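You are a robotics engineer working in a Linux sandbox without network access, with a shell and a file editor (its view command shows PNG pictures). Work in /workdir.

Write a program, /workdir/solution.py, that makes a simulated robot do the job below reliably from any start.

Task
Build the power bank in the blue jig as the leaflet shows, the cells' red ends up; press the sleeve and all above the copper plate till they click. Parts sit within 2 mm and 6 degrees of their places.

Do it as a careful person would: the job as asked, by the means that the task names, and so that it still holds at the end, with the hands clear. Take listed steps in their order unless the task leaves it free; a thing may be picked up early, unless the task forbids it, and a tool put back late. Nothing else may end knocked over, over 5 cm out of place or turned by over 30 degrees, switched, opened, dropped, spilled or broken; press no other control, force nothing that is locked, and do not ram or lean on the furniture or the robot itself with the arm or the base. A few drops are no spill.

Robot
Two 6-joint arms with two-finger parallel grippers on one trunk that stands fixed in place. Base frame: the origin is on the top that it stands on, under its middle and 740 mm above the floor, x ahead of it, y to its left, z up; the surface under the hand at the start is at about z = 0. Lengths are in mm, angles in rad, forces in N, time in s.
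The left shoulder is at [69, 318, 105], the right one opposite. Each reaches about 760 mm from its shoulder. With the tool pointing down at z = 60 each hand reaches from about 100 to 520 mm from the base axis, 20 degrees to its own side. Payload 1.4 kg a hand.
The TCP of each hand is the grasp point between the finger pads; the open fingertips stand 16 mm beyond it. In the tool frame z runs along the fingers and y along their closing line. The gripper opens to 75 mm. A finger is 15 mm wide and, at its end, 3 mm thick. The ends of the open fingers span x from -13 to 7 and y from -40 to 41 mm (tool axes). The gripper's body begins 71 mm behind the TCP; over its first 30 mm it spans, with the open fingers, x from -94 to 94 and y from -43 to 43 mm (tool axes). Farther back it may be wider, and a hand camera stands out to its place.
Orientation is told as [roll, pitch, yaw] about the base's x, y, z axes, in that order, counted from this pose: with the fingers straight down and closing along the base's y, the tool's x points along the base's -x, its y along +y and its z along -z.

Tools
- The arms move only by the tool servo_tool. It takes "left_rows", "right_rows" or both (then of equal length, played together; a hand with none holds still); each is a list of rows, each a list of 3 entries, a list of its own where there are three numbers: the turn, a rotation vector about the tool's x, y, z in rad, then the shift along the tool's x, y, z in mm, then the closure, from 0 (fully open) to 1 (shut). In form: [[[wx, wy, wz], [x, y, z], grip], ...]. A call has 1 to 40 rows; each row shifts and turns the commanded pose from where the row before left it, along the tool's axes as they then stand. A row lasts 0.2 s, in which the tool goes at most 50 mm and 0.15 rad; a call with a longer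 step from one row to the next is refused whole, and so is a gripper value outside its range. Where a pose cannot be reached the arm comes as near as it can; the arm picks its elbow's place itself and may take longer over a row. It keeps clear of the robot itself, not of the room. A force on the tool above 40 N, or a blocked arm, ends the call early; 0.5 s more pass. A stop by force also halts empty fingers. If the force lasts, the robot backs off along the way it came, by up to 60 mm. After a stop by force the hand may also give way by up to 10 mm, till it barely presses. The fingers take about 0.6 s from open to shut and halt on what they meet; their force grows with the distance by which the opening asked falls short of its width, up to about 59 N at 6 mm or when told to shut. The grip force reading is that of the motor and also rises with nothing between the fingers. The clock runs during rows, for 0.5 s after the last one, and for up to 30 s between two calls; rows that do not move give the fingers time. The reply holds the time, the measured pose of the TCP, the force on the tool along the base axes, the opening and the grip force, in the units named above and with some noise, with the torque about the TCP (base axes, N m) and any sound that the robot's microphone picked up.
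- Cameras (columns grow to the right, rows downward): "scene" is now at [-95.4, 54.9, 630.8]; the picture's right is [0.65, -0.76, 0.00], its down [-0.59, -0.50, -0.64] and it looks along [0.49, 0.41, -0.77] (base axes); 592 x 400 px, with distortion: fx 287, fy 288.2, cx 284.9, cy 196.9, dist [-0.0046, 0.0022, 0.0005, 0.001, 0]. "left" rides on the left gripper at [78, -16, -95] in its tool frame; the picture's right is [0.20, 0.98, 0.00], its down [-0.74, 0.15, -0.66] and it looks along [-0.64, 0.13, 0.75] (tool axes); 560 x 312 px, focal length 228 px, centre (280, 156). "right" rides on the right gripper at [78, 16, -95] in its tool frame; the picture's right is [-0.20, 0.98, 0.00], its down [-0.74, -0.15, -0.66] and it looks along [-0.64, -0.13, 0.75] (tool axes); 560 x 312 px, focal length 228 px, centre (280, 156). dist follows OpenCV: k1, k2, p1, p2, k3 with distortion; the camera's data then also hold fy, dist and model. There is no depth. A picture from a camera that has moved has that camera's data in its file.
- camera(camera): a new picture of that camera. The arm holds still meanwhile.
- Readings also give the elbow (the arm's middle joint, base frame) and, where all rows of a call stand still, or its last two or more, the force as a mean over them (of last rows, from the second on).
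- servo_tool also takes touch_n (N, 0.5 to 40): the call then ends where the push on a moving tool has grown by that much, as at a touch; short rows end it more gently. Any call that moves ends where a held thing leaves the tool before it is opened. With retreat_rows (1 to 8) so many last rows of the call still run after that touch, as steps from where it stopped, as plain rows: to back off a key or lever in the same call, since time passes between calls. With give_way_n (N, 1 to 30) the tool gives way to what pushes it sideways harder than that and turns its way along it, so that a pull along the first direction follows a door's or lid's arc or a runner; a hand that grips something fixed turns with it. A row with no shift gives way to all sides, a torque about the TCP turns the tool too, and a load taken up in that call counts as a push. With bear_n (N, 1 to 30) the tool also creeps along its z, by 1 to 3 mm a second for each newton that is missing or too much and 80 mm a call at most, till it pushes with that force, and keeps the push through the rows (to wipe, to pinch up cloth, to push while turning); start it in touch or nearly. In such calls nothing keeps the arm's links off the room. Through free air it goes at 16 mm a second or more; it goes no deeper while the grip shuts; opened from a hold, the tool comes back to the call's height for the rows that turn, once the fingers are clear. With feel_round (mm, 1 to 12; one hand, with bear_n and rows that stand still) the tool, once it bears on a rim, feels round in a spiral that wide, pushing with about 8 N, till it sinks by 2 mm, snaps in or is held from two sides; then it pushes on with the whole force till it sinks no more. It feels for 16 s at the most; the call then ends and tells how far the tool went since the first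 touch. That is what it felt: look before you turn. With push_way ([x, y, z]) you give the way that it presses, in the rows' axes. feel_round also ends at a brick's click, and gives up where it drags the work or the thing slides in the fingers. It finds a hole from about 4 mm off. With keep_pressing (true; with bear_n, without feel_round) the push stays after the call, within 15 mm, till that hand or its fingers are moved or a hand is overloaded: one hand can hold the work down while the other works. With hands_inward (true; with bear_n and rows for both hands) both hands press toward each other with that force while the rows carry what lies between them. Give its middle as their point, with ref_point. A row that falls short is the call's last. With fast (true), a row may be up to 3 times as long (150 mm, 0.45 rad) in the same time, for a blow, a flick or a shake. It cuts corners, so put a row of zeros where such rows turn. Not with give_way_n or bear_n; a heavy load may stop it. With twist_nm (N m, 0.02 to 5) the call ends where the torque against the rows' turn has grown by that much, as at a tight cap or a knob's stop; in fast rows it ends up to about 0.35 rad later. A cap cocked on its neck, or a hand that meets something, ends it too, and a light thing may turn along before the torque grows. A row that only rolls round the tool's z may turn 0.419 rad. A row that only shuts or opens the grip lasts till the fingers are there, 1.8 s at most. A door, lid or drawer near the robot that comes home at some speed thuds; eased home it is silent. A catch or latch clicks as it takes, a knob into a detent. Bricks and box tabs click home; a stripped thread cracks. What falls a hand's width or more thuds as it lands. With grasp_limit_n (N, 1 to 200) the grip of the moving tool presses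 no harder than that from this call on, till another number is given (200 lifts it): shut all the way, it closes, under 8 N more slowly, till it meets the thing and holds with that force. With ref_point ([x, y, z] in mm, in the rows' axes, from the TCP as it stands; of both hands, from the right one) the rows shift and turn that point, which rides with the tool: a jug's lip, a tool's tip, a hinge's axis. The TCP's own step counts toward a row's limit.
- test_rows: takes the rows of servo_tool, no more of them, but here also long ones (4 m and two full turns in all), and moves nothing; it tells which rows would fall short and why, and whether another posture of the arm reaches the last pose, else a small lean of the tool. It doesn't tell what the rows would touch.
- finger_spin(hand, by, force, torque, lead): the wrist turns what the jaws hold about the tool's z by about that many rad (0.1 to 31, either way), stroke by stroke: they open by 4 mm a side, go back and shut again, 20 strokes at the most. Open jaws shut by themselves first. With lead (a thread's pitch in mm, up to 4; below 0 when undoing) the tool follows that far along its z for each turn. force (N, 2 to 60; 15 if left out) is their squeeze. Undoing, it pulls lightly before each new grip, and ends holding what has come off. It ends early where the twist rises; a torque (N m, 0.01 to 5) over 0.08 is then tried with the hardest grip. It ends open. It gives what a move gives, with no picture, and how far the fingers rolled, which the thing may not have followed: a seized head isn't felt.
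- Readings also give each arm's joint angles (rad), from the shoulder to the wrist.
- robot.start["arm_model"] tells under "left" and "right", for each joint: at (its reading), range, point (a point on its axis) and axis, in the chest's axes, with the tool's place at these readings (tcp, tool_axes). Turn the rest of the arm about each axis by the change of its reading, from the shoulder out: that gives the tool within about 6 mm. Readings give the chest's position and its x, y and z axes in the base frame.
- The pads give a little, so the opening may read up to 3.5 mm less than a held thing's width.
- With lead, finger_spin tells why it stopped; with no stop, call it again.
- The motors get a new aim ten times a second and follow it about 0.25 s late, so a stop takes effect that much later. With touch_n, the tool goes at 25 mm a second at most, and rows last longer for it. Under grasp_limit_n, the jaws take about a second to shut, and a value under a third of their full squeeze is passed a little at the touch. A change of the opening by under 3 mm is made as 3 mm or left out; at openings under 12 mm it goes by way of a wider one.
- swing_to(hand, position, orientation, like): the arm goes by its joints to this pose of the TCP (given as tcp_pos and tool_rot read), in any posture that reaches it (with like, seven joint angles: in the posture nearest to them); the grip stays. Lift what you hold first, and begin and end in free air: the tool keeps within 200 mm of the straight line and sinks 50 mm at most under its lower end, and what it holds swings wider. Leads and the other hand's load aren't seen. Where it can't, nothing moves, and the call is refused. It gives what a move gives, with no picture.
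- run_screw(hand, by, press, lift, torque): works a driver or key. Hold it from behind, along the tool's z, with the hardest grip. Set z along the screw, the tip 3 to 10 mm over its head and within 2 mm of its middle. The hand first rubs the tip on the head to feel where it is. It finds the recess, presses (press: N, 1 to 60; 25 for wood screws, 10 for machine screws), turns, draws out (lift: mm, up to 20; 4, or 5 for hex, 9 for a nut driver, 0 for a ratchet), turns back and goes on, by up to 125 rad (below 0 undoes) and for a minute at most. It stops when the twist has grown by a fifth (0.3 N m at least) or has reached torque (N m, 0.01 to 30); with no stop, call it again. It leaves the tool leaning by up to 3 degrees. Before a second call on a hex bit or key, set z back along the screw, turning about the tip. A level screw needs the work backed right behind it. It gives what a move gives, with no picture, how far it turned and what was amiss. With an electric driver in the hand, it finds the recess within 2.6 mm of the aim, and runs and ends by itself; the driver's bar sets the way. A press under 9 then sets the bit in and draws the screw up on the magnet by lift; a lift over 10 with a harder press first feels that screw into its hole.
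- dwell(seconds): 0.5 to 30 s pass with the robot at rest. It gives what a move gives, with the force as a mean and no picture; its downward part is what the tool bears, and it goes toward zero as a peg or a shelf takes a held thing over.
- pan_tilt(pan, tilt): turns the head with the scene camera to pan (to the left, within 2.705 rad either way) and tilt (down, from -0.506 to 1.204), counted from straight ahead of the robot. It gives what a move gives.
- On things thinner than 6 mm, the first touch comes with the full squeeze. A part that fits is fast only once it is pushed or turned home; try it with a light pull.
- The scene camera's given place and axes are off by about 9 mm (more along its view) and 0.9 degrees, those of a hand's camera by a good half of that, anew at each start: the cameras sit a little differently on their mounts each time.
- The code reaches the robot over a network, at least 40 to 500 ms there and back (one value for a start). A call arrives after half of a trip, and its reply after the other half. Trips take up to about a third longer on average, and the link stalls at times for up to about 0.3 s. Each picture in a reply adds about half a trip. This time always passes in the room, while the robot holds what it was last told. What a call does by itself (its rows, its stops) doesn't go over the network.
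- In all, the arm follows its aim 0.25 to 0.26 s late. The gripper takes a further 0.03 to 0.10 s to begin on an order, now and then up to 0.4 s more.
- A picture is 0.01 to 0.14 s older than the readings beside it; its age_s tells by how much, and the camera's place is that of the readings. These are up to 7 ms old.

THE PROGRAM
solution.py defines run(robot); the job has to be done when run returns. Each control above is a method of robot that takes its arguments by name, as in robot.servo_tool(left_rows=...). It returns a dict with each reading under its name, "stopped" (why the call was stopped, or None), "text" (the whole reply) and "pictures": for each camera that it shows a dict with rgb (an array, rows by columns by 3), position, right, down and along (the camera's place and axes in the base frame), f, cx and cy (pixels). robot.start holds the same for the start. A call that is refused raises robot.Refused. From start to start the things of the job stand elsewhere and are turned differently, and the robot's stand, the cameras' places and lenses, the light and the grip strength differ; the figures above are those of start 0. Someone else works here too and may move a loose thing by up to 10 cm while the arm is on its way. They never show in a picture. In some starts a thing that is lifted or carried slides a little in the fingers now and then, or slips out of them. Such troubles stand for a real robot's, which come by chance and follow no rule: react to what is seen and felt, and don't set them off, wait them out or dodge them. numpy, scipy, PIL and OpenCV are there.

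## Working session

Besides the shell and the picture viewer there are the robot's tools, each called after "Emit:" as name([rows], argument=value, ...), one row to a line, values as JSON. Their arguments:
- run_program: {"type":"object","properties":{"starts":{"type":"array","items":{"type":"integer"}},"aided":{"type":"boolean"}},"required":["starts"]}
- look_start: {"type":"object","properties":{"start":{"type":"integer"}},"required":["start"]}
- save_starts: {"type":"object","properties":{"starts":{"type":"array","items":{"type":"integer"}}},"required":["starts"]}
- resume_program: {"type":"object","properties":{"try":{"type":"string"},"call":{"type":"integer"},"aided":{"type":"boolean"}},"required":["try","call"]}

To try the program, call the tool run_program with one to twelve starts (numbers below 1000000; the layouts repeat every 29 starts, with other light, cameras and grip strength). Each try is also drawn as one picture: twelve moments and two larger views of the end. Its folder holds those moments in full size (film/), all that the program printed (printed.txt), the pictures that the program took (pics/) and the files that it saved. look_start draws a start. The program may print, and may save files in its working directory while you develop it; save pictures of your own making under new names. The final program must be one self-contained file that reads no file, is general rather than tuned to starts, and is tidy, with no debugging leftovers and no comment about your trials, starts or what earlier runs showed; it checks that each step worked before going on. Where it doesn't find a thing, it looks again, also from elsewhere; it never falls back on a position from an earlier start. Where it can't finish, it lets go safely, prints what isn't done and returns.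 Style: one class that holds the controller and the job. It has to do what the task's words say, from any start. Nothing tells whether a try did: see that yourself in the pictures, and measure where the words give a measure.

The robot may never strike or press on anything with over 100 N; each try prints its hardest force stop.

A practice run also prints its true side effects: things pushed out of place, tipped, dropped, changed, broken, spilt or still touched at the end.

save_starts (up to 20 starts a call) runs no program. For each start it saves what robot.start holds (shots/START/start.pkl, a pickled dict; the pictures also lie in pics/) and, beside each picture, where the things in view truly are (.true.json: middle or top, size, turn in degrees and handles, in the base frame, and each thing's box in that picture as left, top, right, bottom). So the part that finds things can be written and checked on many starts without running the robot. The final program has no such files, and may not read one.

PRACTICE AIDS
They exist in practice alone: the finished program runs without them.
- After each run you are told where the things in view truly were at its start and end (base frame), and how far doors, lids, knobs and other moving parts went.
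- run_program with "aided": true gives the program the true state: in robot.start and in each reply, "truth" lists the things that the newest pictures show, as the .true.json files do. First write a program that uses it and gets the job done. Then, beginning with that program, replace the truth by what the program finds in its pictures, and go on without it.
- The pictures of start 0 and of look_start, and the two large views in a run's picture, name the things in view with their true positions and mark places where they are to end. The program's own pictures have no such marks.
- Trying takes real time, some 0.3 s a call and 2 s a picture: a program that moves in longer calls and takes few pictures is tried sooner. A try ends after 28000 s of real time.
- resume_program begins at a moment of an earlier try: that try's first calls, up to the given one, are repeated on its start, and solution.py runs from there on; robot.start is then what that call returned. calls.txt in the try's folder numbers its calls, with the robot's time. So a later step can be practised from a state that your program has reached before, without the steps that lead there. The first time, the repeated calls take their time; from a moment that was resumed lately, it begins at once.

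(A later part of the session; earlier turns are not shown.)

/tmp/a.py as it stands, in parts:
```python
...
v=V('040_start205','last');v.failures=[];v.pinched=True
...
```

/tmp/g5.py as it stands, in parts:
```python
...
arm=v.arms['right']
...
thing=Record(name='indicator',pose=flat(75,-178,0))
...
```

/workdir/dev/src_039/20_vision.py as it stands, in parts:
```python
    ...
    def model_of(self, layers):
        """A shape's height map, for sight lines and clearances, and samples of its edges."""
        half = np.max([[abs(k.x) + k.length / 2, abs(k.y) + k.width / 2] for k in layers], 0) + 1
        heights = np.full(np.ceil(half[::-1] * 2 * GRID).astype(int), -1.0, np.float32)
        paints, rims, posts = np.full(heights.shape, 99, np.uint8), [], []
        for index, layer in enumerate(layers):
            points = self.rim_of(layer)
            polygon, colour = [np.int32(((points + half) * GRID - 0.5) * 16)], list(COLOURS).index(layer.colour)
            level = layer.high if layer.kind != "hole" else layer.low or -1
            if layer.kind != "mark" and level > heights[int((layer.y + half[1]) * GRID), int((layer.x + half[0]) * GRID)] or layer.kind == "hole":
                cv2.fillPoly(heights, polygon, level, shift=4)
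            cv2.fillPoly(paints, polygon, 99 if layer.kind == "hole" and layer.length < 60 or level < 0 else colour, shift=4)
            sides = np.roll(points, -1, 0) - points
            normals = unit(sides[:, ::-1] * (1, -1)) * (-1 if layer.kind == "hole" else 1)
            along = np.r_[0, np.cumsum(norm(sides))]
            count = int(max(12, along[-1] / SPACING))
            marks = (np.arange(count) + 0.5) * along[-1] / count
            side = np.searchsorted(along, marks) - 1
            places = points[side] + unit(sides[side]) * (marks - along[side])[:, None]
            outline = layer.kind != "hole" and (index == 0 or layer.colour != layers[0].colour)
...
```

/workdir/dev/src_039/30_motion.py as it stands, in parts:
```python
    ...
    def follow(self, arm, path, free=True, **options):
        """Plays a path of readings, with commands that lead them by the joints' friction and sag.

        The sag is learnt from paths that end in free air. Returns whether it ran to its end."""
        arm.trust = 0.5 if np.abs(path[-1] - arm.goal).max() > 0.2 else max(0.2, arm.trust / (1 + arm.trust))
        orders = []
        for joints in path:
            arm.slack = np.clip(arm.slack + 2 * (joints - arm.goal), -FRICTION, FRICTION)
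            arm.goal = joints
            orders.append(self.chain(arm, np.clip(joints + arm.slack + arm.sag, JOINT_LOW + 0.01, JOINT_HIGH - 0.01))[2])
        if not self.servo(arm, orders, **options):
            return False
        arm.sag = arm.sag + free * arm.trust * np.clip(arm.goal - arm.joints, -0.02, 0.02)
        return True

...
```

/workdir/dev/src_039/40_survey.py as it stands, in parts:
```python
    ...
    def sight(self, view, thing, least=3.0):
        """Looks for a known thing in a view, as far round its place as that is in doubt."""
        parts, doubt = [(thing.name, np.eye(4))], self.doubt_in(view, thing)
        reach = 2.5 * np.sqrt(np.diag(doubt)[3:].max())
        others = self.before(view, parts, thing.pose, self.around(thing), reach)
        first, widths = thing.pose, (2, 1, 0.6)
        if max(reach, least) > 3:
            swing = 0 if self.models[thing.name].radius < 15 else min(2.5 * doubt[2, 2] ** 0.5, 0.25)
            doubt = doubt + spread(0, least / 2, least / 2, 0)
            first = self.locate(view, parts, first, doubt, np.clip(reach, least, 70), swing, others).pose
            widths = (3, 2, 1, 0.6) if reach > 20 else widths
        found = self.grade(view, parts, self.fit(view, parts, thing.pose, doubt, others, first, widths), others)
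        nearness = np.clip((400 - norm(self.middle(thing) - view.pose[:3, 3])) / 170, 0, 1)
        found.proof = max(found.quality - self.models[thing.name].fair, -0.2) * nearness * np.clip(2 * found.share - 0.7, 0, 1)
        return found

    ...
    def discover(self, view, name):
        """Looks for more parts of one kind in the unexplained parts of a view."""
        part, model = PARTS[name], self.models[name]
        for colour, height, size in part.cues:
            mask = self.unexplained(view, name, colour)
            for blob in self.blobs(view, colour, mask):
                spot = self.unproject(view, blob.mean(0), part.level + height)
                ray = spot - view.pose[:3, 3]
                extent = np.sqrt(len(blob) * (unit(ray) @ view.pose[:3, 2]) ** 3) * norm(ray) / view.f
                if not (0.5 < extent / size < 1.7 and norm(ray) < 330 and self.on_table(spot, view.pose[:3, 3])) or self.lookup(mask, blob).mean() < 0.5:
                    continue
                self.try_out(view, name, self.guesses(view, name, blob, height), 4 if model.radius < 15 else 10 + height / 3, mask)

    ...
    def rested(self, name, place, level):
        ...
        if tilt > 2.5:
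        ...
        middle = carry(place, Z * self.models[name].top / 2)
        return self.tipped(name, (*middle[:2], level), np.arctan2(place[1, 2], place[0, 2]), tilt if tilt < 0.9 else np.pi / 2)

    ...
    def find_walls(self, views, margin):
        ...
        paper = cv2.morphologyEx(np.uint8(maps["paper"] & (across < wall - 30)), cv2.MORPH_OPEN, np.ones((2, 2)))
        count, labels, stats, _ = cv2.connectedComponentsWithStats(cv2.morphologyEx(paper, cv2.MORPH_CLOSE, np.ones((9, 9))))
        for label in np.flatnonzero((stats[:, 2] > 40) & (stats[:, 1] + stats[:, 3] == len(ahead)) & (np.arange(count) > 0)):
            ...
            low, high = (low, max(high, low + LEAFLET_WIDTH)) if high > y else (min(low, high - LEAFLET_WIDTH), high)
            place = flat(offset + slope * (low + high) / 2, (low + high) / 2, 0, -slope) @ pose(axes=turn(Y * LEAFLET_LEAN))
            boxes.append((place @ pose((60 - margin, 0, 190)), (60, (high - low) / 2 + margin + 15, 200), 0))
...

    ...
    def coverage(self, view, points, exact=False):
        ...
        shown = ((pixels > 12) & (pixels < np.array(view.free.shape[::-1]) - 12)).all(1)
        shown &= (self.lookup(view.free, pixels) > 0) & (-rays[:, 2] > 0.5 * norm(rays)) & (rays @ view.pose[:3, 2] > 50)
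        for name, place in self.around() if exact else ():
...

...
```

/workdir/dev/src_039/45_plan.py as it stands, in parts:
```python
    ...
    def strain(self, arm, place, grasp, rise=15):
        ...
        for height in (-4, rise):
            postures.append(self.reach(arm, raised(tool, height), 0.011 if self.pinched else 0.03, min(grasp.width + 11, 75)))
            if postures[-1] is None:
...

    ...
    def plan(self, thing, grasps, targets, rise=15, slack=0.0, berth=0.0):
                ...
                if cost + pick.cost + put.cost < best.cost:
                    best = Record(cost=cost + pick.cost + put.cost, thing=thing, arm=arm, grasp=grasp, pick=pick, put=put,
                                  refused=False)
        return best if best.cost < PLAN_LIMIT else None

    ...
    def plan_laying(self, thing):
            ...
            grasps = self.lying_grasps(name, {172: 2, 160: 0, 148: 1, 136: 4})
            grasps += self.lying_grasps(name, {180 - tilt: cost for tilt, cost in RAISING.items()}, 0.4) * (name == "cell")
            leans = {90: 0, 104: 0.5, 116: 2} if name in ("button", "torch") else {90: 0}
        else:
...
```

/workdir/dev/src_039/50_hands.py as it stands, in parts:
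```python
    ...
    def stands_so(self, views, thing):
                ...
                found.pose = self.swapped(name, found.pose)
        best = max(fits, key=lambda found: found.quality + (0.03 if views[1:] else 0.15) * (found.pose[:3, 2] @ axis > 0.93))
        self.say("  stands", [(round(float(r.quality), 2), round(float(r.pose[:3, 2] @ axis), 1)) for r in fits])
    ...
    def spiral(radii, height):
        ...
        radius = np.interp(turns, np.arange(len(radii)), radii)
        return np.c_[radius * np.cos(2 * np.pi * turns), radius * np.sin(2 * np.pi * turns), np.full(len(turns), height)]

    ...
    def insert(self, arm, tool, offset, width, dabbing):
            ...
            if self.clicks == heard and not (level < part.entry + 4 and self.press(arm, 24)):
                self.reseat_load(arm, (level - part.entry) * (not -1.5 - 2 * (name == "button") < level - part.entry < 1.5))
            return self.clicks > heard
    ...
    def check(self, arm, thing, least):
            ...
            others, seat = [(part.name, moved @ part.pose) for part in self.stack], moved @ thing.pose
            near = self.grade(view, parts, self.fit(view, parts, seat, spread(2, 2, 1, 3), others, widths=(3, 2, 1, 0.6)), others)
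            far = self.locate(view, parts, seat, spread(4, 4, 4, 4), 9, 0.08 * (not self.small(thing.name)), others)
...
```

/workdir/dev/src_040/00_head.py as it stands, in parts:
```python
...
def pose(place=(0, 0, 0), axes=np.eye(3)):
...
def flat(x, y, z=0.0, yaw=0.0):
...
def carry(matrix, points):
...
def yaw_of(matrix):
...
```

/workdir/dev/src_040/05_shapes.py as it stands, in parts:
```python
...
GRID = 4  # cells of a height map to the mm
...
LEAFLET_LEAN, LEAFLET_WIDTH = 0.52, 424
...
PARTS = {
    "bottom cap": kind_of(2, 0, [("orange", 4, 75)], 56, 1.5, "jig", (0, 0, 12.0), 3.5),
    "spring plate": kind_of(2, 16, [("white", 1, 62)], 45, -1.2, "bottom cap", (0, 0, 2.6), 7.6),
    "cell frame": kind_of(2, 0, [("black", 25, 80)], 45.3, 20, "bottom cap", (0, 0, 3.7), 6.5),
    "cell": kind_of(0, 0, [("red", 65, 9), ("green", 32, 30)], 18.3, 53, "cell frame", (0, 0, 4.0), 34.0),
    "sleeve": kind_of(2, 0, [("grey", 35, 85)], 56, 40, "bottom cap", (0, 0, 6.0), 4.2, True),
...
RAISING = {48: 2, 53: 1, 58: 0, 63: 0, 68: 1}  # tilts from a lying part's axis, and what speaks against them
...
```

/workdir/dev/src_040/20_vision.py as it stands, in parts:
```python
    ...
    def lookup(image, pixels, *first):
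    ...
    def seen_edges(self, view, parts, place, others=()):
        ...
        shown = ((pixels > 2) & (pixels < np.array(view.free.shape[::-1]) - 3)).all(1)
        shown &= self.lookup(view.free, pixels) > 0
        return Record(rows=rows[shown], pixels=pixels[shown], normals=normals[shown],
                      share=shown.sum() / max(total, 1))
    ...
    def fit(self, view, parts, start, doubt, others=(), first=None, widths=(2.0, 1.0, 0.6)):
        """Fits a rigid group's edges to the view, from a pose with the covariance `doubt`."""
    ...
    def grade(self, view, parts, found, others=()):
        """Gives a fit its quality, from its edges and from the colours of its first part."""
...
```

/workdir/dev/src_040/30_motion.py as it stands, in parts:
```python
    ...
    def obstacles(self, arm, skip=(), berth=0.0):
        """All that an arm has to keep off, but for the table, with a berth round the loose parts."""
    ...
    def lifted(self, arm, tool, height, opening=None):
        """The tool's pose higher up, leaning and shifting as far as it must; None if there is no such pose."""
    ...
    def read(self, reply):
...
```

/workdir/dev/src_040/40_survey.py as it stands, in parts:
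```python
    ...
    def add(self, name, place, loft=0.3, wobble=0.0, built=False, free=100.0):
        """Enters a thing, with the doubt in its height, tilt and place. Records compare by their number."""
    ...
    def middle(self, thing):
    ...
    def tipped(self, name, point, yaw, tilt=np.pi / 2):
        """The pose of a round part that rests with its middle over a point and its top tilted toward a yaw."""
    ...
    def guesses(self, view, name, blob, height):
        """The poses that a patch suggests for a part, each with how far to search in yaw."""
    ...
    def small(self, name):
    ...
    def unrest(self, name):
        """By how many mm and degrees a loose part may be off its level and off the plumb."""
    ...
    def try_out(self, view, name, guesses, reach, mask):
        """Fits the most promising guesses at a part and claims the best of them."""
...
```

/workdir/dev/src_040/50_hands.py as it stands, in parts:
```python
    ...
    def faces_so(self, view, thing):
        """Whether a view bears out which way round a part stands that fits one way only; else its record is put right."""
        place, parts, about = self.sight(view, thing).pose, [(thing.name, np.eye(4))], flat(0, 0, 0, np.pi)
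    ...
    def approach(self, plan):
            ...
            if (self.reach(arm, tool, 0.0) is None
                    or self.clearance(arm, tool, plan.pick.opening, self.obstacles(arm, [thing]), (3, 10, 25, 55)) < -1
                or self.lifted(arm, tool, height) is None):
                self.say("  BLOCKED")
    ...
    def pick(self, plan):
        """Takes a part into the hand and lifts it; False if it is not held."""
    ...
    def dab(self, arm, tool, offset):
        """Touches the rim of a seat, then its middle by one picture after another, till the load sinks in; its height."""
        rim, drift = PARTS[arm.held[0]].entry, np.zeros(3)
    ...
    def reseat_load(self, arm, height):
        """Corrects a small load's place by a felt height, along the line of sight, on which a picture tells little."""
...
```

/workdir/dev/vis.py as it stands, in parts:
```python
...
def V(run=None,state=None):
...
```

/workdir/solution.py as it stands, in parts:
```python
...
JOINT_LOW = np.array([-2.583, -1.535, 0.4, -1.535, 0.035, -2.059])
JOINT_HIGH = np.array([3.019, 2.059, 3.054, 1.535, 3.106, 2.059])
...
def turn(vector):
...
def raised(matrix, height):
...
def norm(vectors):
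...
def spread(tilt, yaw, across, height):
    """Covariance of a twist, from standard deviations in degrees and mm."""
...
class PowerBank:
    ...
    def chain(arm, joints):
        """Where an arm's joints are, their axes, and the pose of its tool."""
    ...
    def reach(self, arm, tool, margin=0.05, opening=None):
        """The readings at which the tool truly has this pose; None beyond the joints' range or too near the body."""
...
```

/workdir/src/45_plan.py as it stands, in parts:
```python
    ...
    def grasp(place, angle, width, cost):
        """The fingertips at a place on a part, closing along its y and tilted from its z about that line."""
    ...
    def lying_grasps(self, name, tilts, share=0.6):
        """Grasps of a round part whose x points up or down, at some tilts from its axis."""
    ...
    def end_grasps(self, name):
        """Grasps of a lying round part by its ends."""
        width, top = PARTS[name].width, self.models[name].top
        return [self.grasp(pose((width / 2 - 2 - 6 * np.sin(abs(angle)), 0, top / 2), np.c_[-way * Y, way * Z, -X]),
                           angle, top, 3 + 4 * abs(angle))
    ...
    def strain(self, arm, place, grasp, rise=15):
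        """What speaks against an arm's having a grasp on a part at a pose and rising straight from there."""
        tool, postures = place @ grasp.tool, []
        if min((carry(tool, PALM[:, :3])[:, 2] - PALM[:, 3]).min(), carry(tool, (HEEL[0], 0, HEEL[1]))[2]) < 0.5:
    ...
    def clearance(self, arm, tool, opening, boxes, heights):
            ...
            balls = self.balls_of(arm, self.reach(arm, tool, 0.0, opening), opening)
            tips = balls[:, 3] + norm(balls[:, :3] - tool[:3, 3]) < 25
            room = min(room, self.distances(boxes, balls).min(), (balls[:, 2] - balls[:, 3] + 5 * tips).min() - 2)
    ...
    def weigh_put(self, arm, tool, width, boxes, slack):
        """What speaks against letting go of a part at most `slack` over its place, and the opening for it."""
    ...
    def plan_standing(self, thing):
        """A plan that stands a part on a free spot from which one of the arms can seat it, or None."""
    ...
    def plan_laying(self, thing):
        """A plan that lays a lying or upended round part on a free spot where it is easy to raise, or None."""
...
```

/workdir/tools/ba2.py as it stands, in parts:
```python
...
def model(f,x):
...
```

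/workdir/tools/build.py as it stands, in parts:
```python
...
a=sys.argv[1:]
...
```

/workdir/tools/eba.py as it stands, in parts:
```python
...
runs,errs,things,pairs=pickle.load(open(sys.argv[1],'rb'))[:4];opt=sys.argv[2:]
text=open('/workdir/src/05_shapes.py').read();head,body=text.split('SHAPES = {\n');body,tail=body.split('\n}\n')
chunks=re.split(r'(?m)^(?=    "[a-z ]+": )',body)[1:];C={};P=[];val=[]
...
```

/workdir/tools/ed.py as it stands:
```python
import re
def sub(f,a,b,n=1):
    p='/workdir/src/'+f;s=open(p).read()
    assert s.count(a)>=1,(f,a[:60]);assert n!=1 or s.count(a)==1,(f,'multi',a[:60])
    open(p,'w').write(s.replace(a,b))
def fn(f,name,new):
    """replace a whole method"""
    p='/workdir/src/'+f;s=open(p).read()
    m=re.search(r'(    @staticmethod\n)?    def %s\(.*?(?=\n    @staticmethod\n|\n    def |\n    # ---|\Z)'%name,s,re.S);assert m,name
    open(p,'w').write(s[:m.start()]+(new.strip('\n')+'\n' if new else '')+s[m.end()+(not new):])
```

```bash
cd /workdir && cat >> /tmp/a.py <<'E'
print('+++')
def plan(thing,grasps,targets,**k):
    wo=v.obstacles(arm,[thing]);g=grasps[-42]
    print(g.tool)
    n=0
    for c,pl in sorted(targets,key=lambda t:t[0])[:12]:
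        s=v.strain(arm,pl,g,15);print(c,s,(pl@g.tool)[:3,3],(pl@g.tool)[:3,2],(pl@g.tool)[:3,0], v.weigh_put(arm,pl@g.tool,g.width,wo,0) if s<99 else '')
    print(sum(v.strain(arm,pl,g,15)<99 for c,pl in targets))
v.plan=plan
v.plan_laying(th)
E
python /tmp/a.py | sed -n '/+++/,$p'; grep -n "def tipped" -A12 src/40_survey.py
```

```text
+++
[[  0.    0.    1.  -14. ]
 [ -1.    0.    0.    1. ]
 [  0.   -1.    0.    6.8]
 [  0.    0.    0.    1. ]]
2.6784279183288104 4.735437281953137 [149.   142.86  18.85] [ 0.  0. -1.] [ 1. -0.  0.] (inf, 29.6)
2.6784279183288104 inf [151.   142.86  -9.15] [-0. -0.  1.] [-1.  0. -0.] 
2.6784279183288104 4.9241946762892566 [151.   142.86  18.85] [-0. -0. -1.] [-1.  0.  0.] (inf, 29.6)
2.6784279183288104 inf [149.   142.86  -9.15] [0. 0. 1.] [ 1. -0. -0.] 
2.9307000175577578 4.182545287005725 [149.    52.86  18.85] [ 0.  0. -1.] [ 1. -0.  0.] (inf, 29.6)
2.9307000175577578 inf [151.    52.86  -9.15] [-0. -0.  1.] [-1.  0. -0.] 
2.9307000175577578 3.588091414356774 [151.    52.86  18.85] [-0. -0. -1.] [-1.  0.  0.] (inf, 29.6)
2.9307000175577578 inf [149.    52.86  -9.15] [0. 0. 1.] [ 1. -0. -0.] 
2.987315133334198 inf [149.13   7.36  18.85] [-0.  0. -1.] [0.87 0.5  0.  ] 
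2.987315133334198 inf [150.87   8.36  -9.15] [-0. -0.  1.] [-0.87 -0.5  -0.  ] 
2.9873151333341985 2.7703004277215113 [150.87   8.36  18.85] [ 0. -0. -1.] [-0.87 -0.5   0.  ] (inf, 29.6)
2.9873151333341985 inf [149.13   7.36  -9.15] [0. 0. 1.] [ 0.87  0.5  -0.  ] 
36
112:    def tipped(self, name, point, yaw, tilt=np.pi / 2):
113-        """The pose of a round part that rests with its middle over a point and its top tilted toward a yaw."""
114-        model = self.models[name]
115-        height = (model.half[0] - 1) * np.sin(tilt) + model.top / 2 * abs(np.cos(tilt))
116-        return flat(*point, yaw) @ pose(Z * height, turn(Y * tilt)) @ pose(-Z * model.top / 2)
117-
118-    def guesses(self, view, name, blob, height):
119-        """The poses that a patch suggests for a part, each with how far to search in yaw."""
120-        part = PARTS[name]
121-        spot = self.unproject(view, blob.mean(0), part.level + height)[:2]
122-        points = np.array([self.unproject(view, pixel, part.level + min(height, 9))[:2]
123-                           for pixel in blob[::len(blob) // 60 + 1]])
124-        axis, centre = np.linalg.eigh(np.cov(points.T))[1][:, 1], (*points.mean(0), 0)
```

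```bash
cd /workdir && cat > /tmp/e.py <<'E'
exec(open('/workdir/tools/ed.py').read())
sub('45_plan.py','''tool[:3, 3]) < 25''','''tool[:3, 3]) < 26''')
sub('45_plan.py','''        width, top = PARTS[name].width, self.models[name].top
        return [self.grasp(pose((width / 2 - 2 - 6 * np.sin(abs(angle)), 0, top / 2), np.c_[-way * Y, way * Z, -X]),''','''        depth, top = min(PARTS[name].width / 2 - 2, 5), self.models[name].top
        return [self.grasp(pose((depth - 6 * np.sin(abs(angle)), 0, top / 2), np.c_[-way * Y, way * Z, -X]),''')
E
python /tmp/e.py && cat > /tmp/a.py <<'E'
exec(open('/workdir/dev/vis.py').read())
def desc(pl):
    if not pl: return None
    return f'{pl.arm.name[0]} w{pl.grasp.width} gc{pl.grasp.cost:.0f}:{pl.cost:.0f} op{pl.pick.opening:.0f}'
v=V('040_start205','last');v.failures=[]
tray=[t for t in v.things if t.name=='tray'][0]
rack=[t for t in v.things if t.name=='rack'][0]
cases=[('button',2,0,0,tray,(37,110),(0,1)),('button',0,0,0,tray,(37,110),(0,1)),('button',0.3,.4,0,tray,(37,110),(0,1)),('button',0.3,1.57,0,tray,(90,0),(1,0)),('button',0.3,0,0,tray,(37,-110),(0,-1)),
 ('button',0.3,0,0,rack,(37,44),(0,1)),('button',0.3,0,0,rack,(37,-44),(0,-1)),('button',0.3,0,0,v.jig,(17,39),(0,1)),('button',0.3,0,0,v.jig,(17,-39),(0,-1)),('torch',0.3,0,0,v.jig,(17,-39),(0,-1)),('indicator',0.3,0,0,v.jig,(17,-39),(0,-1)),('cell',0.3,0,0,rack,(37,44),(0,1)),('cell',0.3,0,0,tray,(37,110),(0,1))]
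for name,gp,yaw,stand,base,at,n in cases:
  r=PARTS[name].width/2;top=v.models[name].top
  y=yaw if n[1] else yaw-1.57
  ext=r if stand else r*abs(np.cos(y))+top/2*abs(np.sin(y))
  pt=carry(base.pose,(*(np.array(at)+np.array(n)*(ext+gp)),0))*(1,1,0)
  pl=flat(*pt) if stand else v.tipped(name,pt,yaw_of(base.pose)+yaw)
  for pin in (False,True):
    v.pinched=pin
    th=v.add(name,pl,*v.unrest(name))
    t0=time.time();s=v.plan_standing(th);t1=time.time();l=None if s else v.plan_laying(th)
    if s or l or pin: print(name,base.name,gp,yaw,pin,v.middle(th).round(),'stand',desc(s),'lay',desc(l),'%.0fs %.0fs'%(t1-t0,time.time()-t1),flush=True)
    v.things.remove(th)
    if s or l: break
E
python /tmp/a.py
```

```text
button tray 2 0 False [ 444. -235.    5.] stand None lay r w13.6 gc3:31 op21 3s 9s
button tray 0 0 True [ 442. -236.    5.] stand None lay r w13.6 gc8:25 op25 8s 22s
button tray 0.3 0.4 True [ 445. -235.    5.] stand None lay r w13.6 gc8:26 op25 7s 20s
button tray 0.3 1.57 False [ 333. -305.    5.] stand None lay r w13.6 gc5:21 op25 2s 9s
button tray 0.3 0 True [ 213. -258.    5.] stand None lay None 9s 23s
button rack 0.3 0 True [311. 159.   5.] stand None lay l w13.6 gc10:23 op25 2s 10s
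button rack 0.3 0 False [212. 159.   5.] stand None lay l w13.6 gc5:34 op21 1s 6s
button jig 0.3 0 True [306.  -6.   5.] stand None lay l w13.6 gc10:26 op25 4s 18s
button jig 0.3 0 True [217.  -6.   5.] stand None lay l w13.6 gc10:24 op25 4s 19s
torch jig 0.3 0 False [216.  -6.   6.] stand None lay r w12.0 gc5:29 op19 1s 5s
indicator jig 0.3 0 False [212.  -6.  10.] stand None lay r w12.0 gc4:16 op23 1s 5s
cell rack 0.3 0 False [315. 159.   9.] stand None lay l w65 gc3:21 op75 1s 4s
cell tray 0.3 0 False [ 447. -235.    9.] stand None lay r w65 gc3:22 op75 2s 6s
```

```bash
cd /workdir && for f in 00_head 05_shapes 08_class 10_arms 20_vision 40_survey; do diff dev/src_039/$f.py src/$f.py | grep '^>' ; done | cut -c1-130; sed -n 270,295p src/50_hands.py | grep -v self.say
```

```text
> GUARD_FINGER = np.array([(8, 2.5, 15, 0), (-6, -3.5, 0, 11), (-10, -3.5, -11, 14),
>                          (-84, 14.5, -58, 9), (-50, 6.5, -55, 17),
>         own = (spread(thing.wobble, 0.3, 0.3, 0.1) if thing.slot or thing.free < 1
>                else spread(thing.wobble, 5 + 4 * thing.wobble, 10 if thing.built else 2.5, thing.loft))
>         prior = np.r_[ERROR_SPREAD, ERROR_SPREAD,
>                       np.ravel([(thing.free / 100, thing.free, thing.free, thing.loft) for thing in things])] ** -2.0
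>             if layer.kind != "mark" and level > heights[int((layer.y + half[1]) * GRID),
>                                                         int((layer.x + half[0]) * GRID)] or layer.kind == "hole":
>             cv2.fillPoly(paints, polygon, 99 if layer.kind == "hole" and layer.length < 60
>                          or level < 0 else colour, shift=4)
>             spots.append(np.c_[(cells[:, ::-1] + 0.5) / GRID - half,
>                                heights[tuple(cells.T)], np.full(len(cells), colour)])
>                       spots=np.vstack(spots), radius=norm(half - 1), fair=0.2 + 0.9 / norm(half - 1),
>                       boxes=self.boxes_of(layers), skin=self.skin_of(layers[0], top))
>         """The edges of a part that a view could show if nothing else were there."""
>         """A picture without its distortion, with all that is known of its camera."""
>         """Marks what the fingers hide in a hand camera's view."""
>                       count=len(slopes), seen=seen)
>         walls = model.rims[(model.rims[:, 8] == 0)
>                            & (model.rims[:, 6] != list(COLOURS).index("steel"))][::1 + int(model.radius / 20)]
>         return posts + [(other.name, other.pose)
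>                         for other in self.things if other is not thing and other.name not in ("tray", "foot")]
>         """A new view from a hand's camera."""
>         found.proof = max(found.quality - self.models[thing.name].fair,
>                           -0.2) * nearness * np.clip(2 * found.share - 0.7, 0, 1)
>         points = np.array([self.unproject(view, pixel, part.level + min(height, 9))[:2]
>                            for pixel in blob[::len(blob) // 60 + 1]])
>                 if (not (0.5 < extent / size < 1.7 and norm(ray) < 330 and self.on_table(spot, view.pose[:3, 3]))
>                         or self.lookup(mask, blob).mean() < 0.5):
>                 self.try_out(view, name, self.guesses(view, name, blob, height), 4
>                              if model.radius < 15 else 10 + height / 3, mask)
>         fits = [self.grade(view, parts,
>                            self.fit(view, parts, place, spread(wobble + 0.3, 20, 10, loft + 0.7), others), others)
>         return self.tipped(name, (*middle[:2], level), np.arctan2(place[1, 2], place[0, 2]), tilt
>                            if tilt < 0.9 else np.pi / 2)
>         if (large.name == "tray" and small.name != "tray"
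>                 or large.name in BEARERS and self.models[small.name].radius < 15):
>         beyond = (np.abs(carry(inverse(large.pose), self.middle(small)) - Z * model.top / 2)
>                   - np.r_[model.half, model.top / 2 + 10])
>         if (proof < 0.03 or self.unlikely(thing)
>                 or any(other.built or self.weigh(other)[1] > proof - 0.02 for other in rivals)):
>         for name in sorted({*self.missing(), *self.tall(), *(thing.name for thing in view.denied)},
>                            key=lambda name: -self.models[name].radius * self.models[name].top):
>             if (first.name == second.name and min(first.proof, second.proof) >= 0
>                     and not second.built and self.clash(first, second)):
>         """The best fit of the jig in some views."""
>         maps = {colour: np.max([cv2.remap(self.colour_map(view, colour),
>                                           np.float32(self.project(view, grid)), None, cv2.INTER_LINEAR)
>         count, labels, stats, _ = cv2.connectedComponentsWithStats(cv2.morphologyEx(paper, cv2.MORPH_CLOSE,
>                                                                                     np.ones((9, 9))))
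>         for label in np.flatnonzero((stats[:, 2] > 40) & (stats[:, 1] + stats[:, 3] == len(ahead))
>                                     & (np.arange(count) > 0)):
>             place = flat(offset + slope * (low + high) / 2, (low + high) / 2,
>                          0, -slope) @ pose(axes=turn(Y * LEAFLET_LEAN))
>         axes = (turn(np.cross(outward, Z) * lean) @ turn(outward * roll)
>                 @ turn(Z * (np.arctan2(*outward[1::-1]) + yaw)) @ DOWN)
>         """Measures where a hand's camera sits, by the fingers in its view."""
>             postures.sort(key=lambda joints: -min([norm((joints - view.joints) * (2, 1, 1, 1, 2, 0.6))
>                                                    for view in views] + [9]))
>         """Improves an arm's calibration by a view of the jig."""
>         shown &= (self.lookup(view.free, pixels) > 0) & (-rays[:,
>                                                                2] > 0.5 * norm(rays)) & (rays @ view.pose[:3, 2] > 50)
>         return [(self.coverage(view, points, True) @ interest, arm, joints)
>                 for _, joints, view in itertools.islice(free, 6)]
>             points = np.vstack([self.table] + [self.middle(thing) + Z * self.models[thing.name].top / 4
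>                                                for thing in doubtful])
>             interest = np.r_[self.interest, [(20 + 200 * thing.proof) * 0.5 ** thing.looks
>                                              for thing in doubtful]] + 1e-6
>             for _, arm, joints in sorted(offers, key=lambda offer: -offer[0] * (1.5 if offer[1] is self.busy else 1)):
>             self.say("explore", self.busy.name, self.interest.sum(), self.missing(), [(t.name, round(float(t.proof), 2)) for t i
>         parts = [(thing.name, inverse(self.jig.pose) @ thing.pose)
>                  for thing in self.things if self.models[thing.name].radius > 30]
>             fits = [self.locate(view, [(name, np.eye(4))], self.jig.pose @ flat(*offset),
>                                 spread(0.3, 20, 50, 0.5), 80, 0.4, self.around())
>         self.table = np.array([(a, b, 10) for a in np.arange(-15, x + 300, 15)
>                                for b in np.arange(y - 370, y + 520, 15) if self.on_table((a, b))], float)
        found = max(fits, key=lambda fit: fit.score - norm(gap(start, fit.pose)[3:]) ** 2 / max(fit.count, 1))
        slid = max((self.fit(view, parts, start, wide, first=first) for _, first in offers),
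                   key=lambda fit: fit.score, default=found)
        if slid.score > found.score + 0.1 + 3 / max(slid.count, 1):
            found, arm.taken = slid, inverse(view.tool) @ slid.pose @ parts[0][1]
        arm.held = name, inverse(view.tool) @ found.pose @ parts[0][1]

    # ------------------------------------------------------------------ pressing

    def give(self, arm):
        """By how much the commands must lead the soft joints for the load or the fingertips to press down with 1 N."""
        points, ways, tool = self.true_chain(arm, arm.joints)
        return np.cross(ways, carry(tool, arm.held[1][:3, 3] if arm.held else TIP) - points) @ -Z / STIFFNESS

    def bear(self, arm, tool, shifts, forces=LIGHT):
        """Leads the tool through some shifts from a pose while it presses straight down."""
        give, path = self.give(arm), [self.reach(arm, pose(shift) @ tool, 0.0) for shift in shifts]
        path = [joints + give * force
                for joints, force in zip(path, np.broadcast_to(forces, len(path))) if joints is not None]
        return bool(path) and self.follow(arm, path, free=False)

    def touch(self, arm, tool, height):
        """Comes down to a height over a pose and bears lightly there; the height that it sinks to, if it can."""
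        moved = self.bear(arm, tool, np.outer(height + np.array([3, 3, 1, 0, 0, 0]), Z),
```

```bash
cd /workdir && cat > /tmp/e.py <<'E'
exec(open('/workdir/tools/ed.py').read())
import re
def rs(f,a,b):
    p='/workdir/src/'+f;s=open(p).read()
    pat=r'\s+'.join(re.escape(w) for w in a.split())
    m=re.findall(pat,s)
    assert len(m)==1,(a,len(m))
    open(p,'w').write(re.sub(pat,lambda _:b,s))
rs('05_shapes.py','(-10, -3.5, -11, 14), (-84, 14.5, -58, 9), (-50, 6.5, -55, 17), (-3, 12.5, -55, 12)])','''(-10, -3.5, -11, 14),
                         (-84, 14.5, -58, 9), (-50, 6.5, -55, 17), (-3, 12.5, -55, 12)])''')
rs('20_vision.py','''if layer.kind != "mark" and level > heights[int((layer.y + half[1]) * GRID), int((layer.x + half[0]) * GRID)] or layer.kind == "hole":''','''middle = int((layer.y + half[1]) * GRID), int((layer.x + half[0]) * GRID)
            if layer.kind != "mark" and level > heights[middle] or layer.kind == "hole":''')
rs('20_vision.py','''cv2.fillPoly(paints, polygon, 99 if layer.kind == "hole" and layer.length < 60 or level < 0 else colour, shift=4)''','''blank = layer.kind == "hole" and layer.length < 60 or level < 0
            cv2.fillPoly(paints, polygon, 99 if blank else colour, shift=4)''')
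rs('40_survey.py','''found.proof = max(found.quality - self.models[thing.name].fair, -0.2) * nearness * np.clip(2 * found.share - 0.7, 0, 1)''','''surplus = max(found.quality - self.models[thing.name].fair, -0.2)
        found.proof = surplus * nearness * np.clip(2 * found.share - 0.7, 0, 1)''')
rs('40_survey.py','''self.try_out(view, name, self.guesses(view, name, blob, height), 4 if model.radius < 15 else 10 + height / 3, mask)''','''self.try_out(view, name, self.guesses(view, name, blob, height),
                             4 if model.radius < 15 else 10 + height / 3, mask)''')
rs('40_survey.py','''return self.tipped(name, (*middle[:2], level), np.arctan2(place[1, 2], place[0, 2]), tilt if tilt < 0.9 else np.pi / 2)''','''return self.tipped(name, (*middle[:2], level), np.arctan2(place[1, 2], place[0, 2]),
                           tilt if tilt < 0.9 else np.pi / 2)''')
rs('40_survey.py','''place = flat(offset + slope * (low + high) / 2, (low + high) / 2, 0, -slope) @ pose(axes=turn(Y * LEAFLET_LEAN))''','''place = (flat(offset + slope * (low + high) / 2, (low + high) / 2, 0, -slope)
                     @ pose(axes=turn(Y * LEAFLET_LEAN)))''')
rs('40_survey.py','''shown &= (self.lookup(view.free, pixels) > 0) & (-rays[:, 2] > 0.5 * norm(rays)) & (rays @ view.pose[:3, 2] > 50)''','''shown &= self.lookup(view.free, pixels) > 0
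        shown &= (-rays[:, 2] > 0.5 * norm(rays)) & (rays @ view.pose[:3, 2] > 50)''')
rs('40_survey.py','''count, labels, stats, _ = cv2.connectedComponentsWithStats(cv2.morphologyEx(paper, cv2.MORPH_CLOSE, np.ones((9, 9))))''','''sheets = cv2.morphologyEx(paper, cv2.MORPH_CLOSE, np.ones((9, 9)))
        count, labels, stats, _ = cv2.connectedComponentsWithStats(sheets)''')
rs('30_motion.py','''orders.append(self.chain(arm, np.clip(joints + arm.slack + arm.sag, JOINT_LOW + 0.01, JOINT_HIGH - 0.01))[2])''','''command = np.clip(joints + arm.slack + arm.sag, JOINT_LOW + 0.01, JOINT_HIGH - 0.01)
            orders.append(self.chain(arm, command)[2])''')
rs('45_plan.py','''tool, postures = place @ grasp.tool, []''','''tool, postures, margin = place @ grasp.tool, [], 0.011 if self.pinched else 0.03''')
rs('45_plan.py','''postures.append(self.reach(arm, raised(tool, height), 0.011 if self.pinched else 0.03, min(grasp.width + 11, 75)))''','''postures.append(self.reach(arm, raised(tool, height), margin, min(grasp.width + 11, 75)))''')
rs('45_plan.py','''thing=thing, arm=arm, grasp=grasp, pick=pick, put=put, refused=False)''','''thing=thing, arm=arm, grasp=grasp,
                                  pick=pick, put=put, refused=False)''')
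rs('45_plan.py','''grasps += self.lying_grasps(name, {180 - tilt: cost for tilt, cost in RAISING.items()}, 0.4) * (name == "cell")''','''if name == "cell":
                grasps += self.lying_grasps(name, {180 - tilt: cost for tilt, cost in RAISING.items()}, 0.4)''')
rs('50_hands.py','''(3, 10, 25, 55)) < -1 or self.lifted(arm, tool, height) is None):''','''(3, 10, 25, 55)) < -1
                    or self.lifted(arm, tool, height) is None):''')
rs('50_hands.py','''best = max(fits, key=lambda found: found.quality + (0.03 if views[1:] else 0.15) * (found.pose[:3, 2] @ axis > 0.93))''','''favour = 0.03 if views[1:] else 0.15
        best = max(fits, key=lambda found: found.quality + favour * (found.pose[:3, 2] @ axis > 0.93))''')
rs('50_hands.py','''level = (own if own > (5 if self.pinched else 2.2) or not self.small(name) and own > -3.5 else np.clip(own, -1.0, 1.5))''','''believed = own > (5 if self.pinched else 2.2) or not self.small(name) and own > -3.5
        level = own if believed else np.clip(own, -1.0, 1.5)''')
rs('50_hands.py','''self.reseat_load(arm, (level - part.entry) * (not -1.5 - 2 * (name == "button") < level - part.entry < 1.5))''','''on_rim = -1.5 - 2 * (name == "button") < level - part.entry < 1.5
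                self.reseat_load(arm, 0 if on_rim else level - part.entry)''')
rs('50_hands.py','''return np.c_[radius * np.cos(2 * np.pi * turns), radius * np.sin(2 * np.pi * turns), np.full(len(turns), height)]''','''angles = 2 * np.pi * turns
        return np.c_[radius * np.cos(angles), radius * np.sin(angles), np.full(len(turns), height)]''')
rs('50_hands.py','''near = self.grade(view, parts, self.fit(view, parts, seat, spread(2, 2, 1, 3), others, widths=(3, 2, 1, 0.6)), others)''','''near = self.fit(view, parts, seat, spread(2, 2, 1, 3), others, widths=(3, 2, 1, 0.6))
            near = self.grade(view, parts, near, others)''')
rs('50_hands.py','''"""Whether a view bears out which way round a part stands that fits one way only; else its record is put right."""''','''"""Whether a view bears out which way round a keyed part stands; if not, its record is put right."""''')
rs('50_hands.py','''"""Touches the rim of a seat, then its middle by one picture after another, till the load sinks in; its height."""''','''"""Touches the rim of a seat, then its middle, picture by picture, till the load sinks in; its height."""''')
E
python /tmp/e.py && grep -n "middle" src/20_vision.py | head; grep -n "sheets\|surplus" src/40_survey.py; python tools/build.py final && python tools/lint.py; wc -l solution.py
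```

```text
25:            middle = int((layer.y + half[1]) * GRID), int((layer.x + half[0]) * GRID)
26:            if layer.kind != "mark" and level > heights[middle] or layer.kind == "hole":
59:        surplus = max(found.quality - self.models[thing.name].fair, -0.2)
60:        found.proof = surplus * nearness * np.clip(2 * found.share - 0.7, 0, 1)
292:        sheets = cv2.morphologyEx(paper, cv2.MORPH_CLOSE, np.ones((9, 9)))
293:        count, labels, stats, _ = cv2.connectedComponentsWithStats(sheets)
2496 lines
undefined set()
long 0 nodoc ['__init__']
['print("Not done: " + ", ".join(undone) if undone else "The power bank is built."']
2496 solution.py
```

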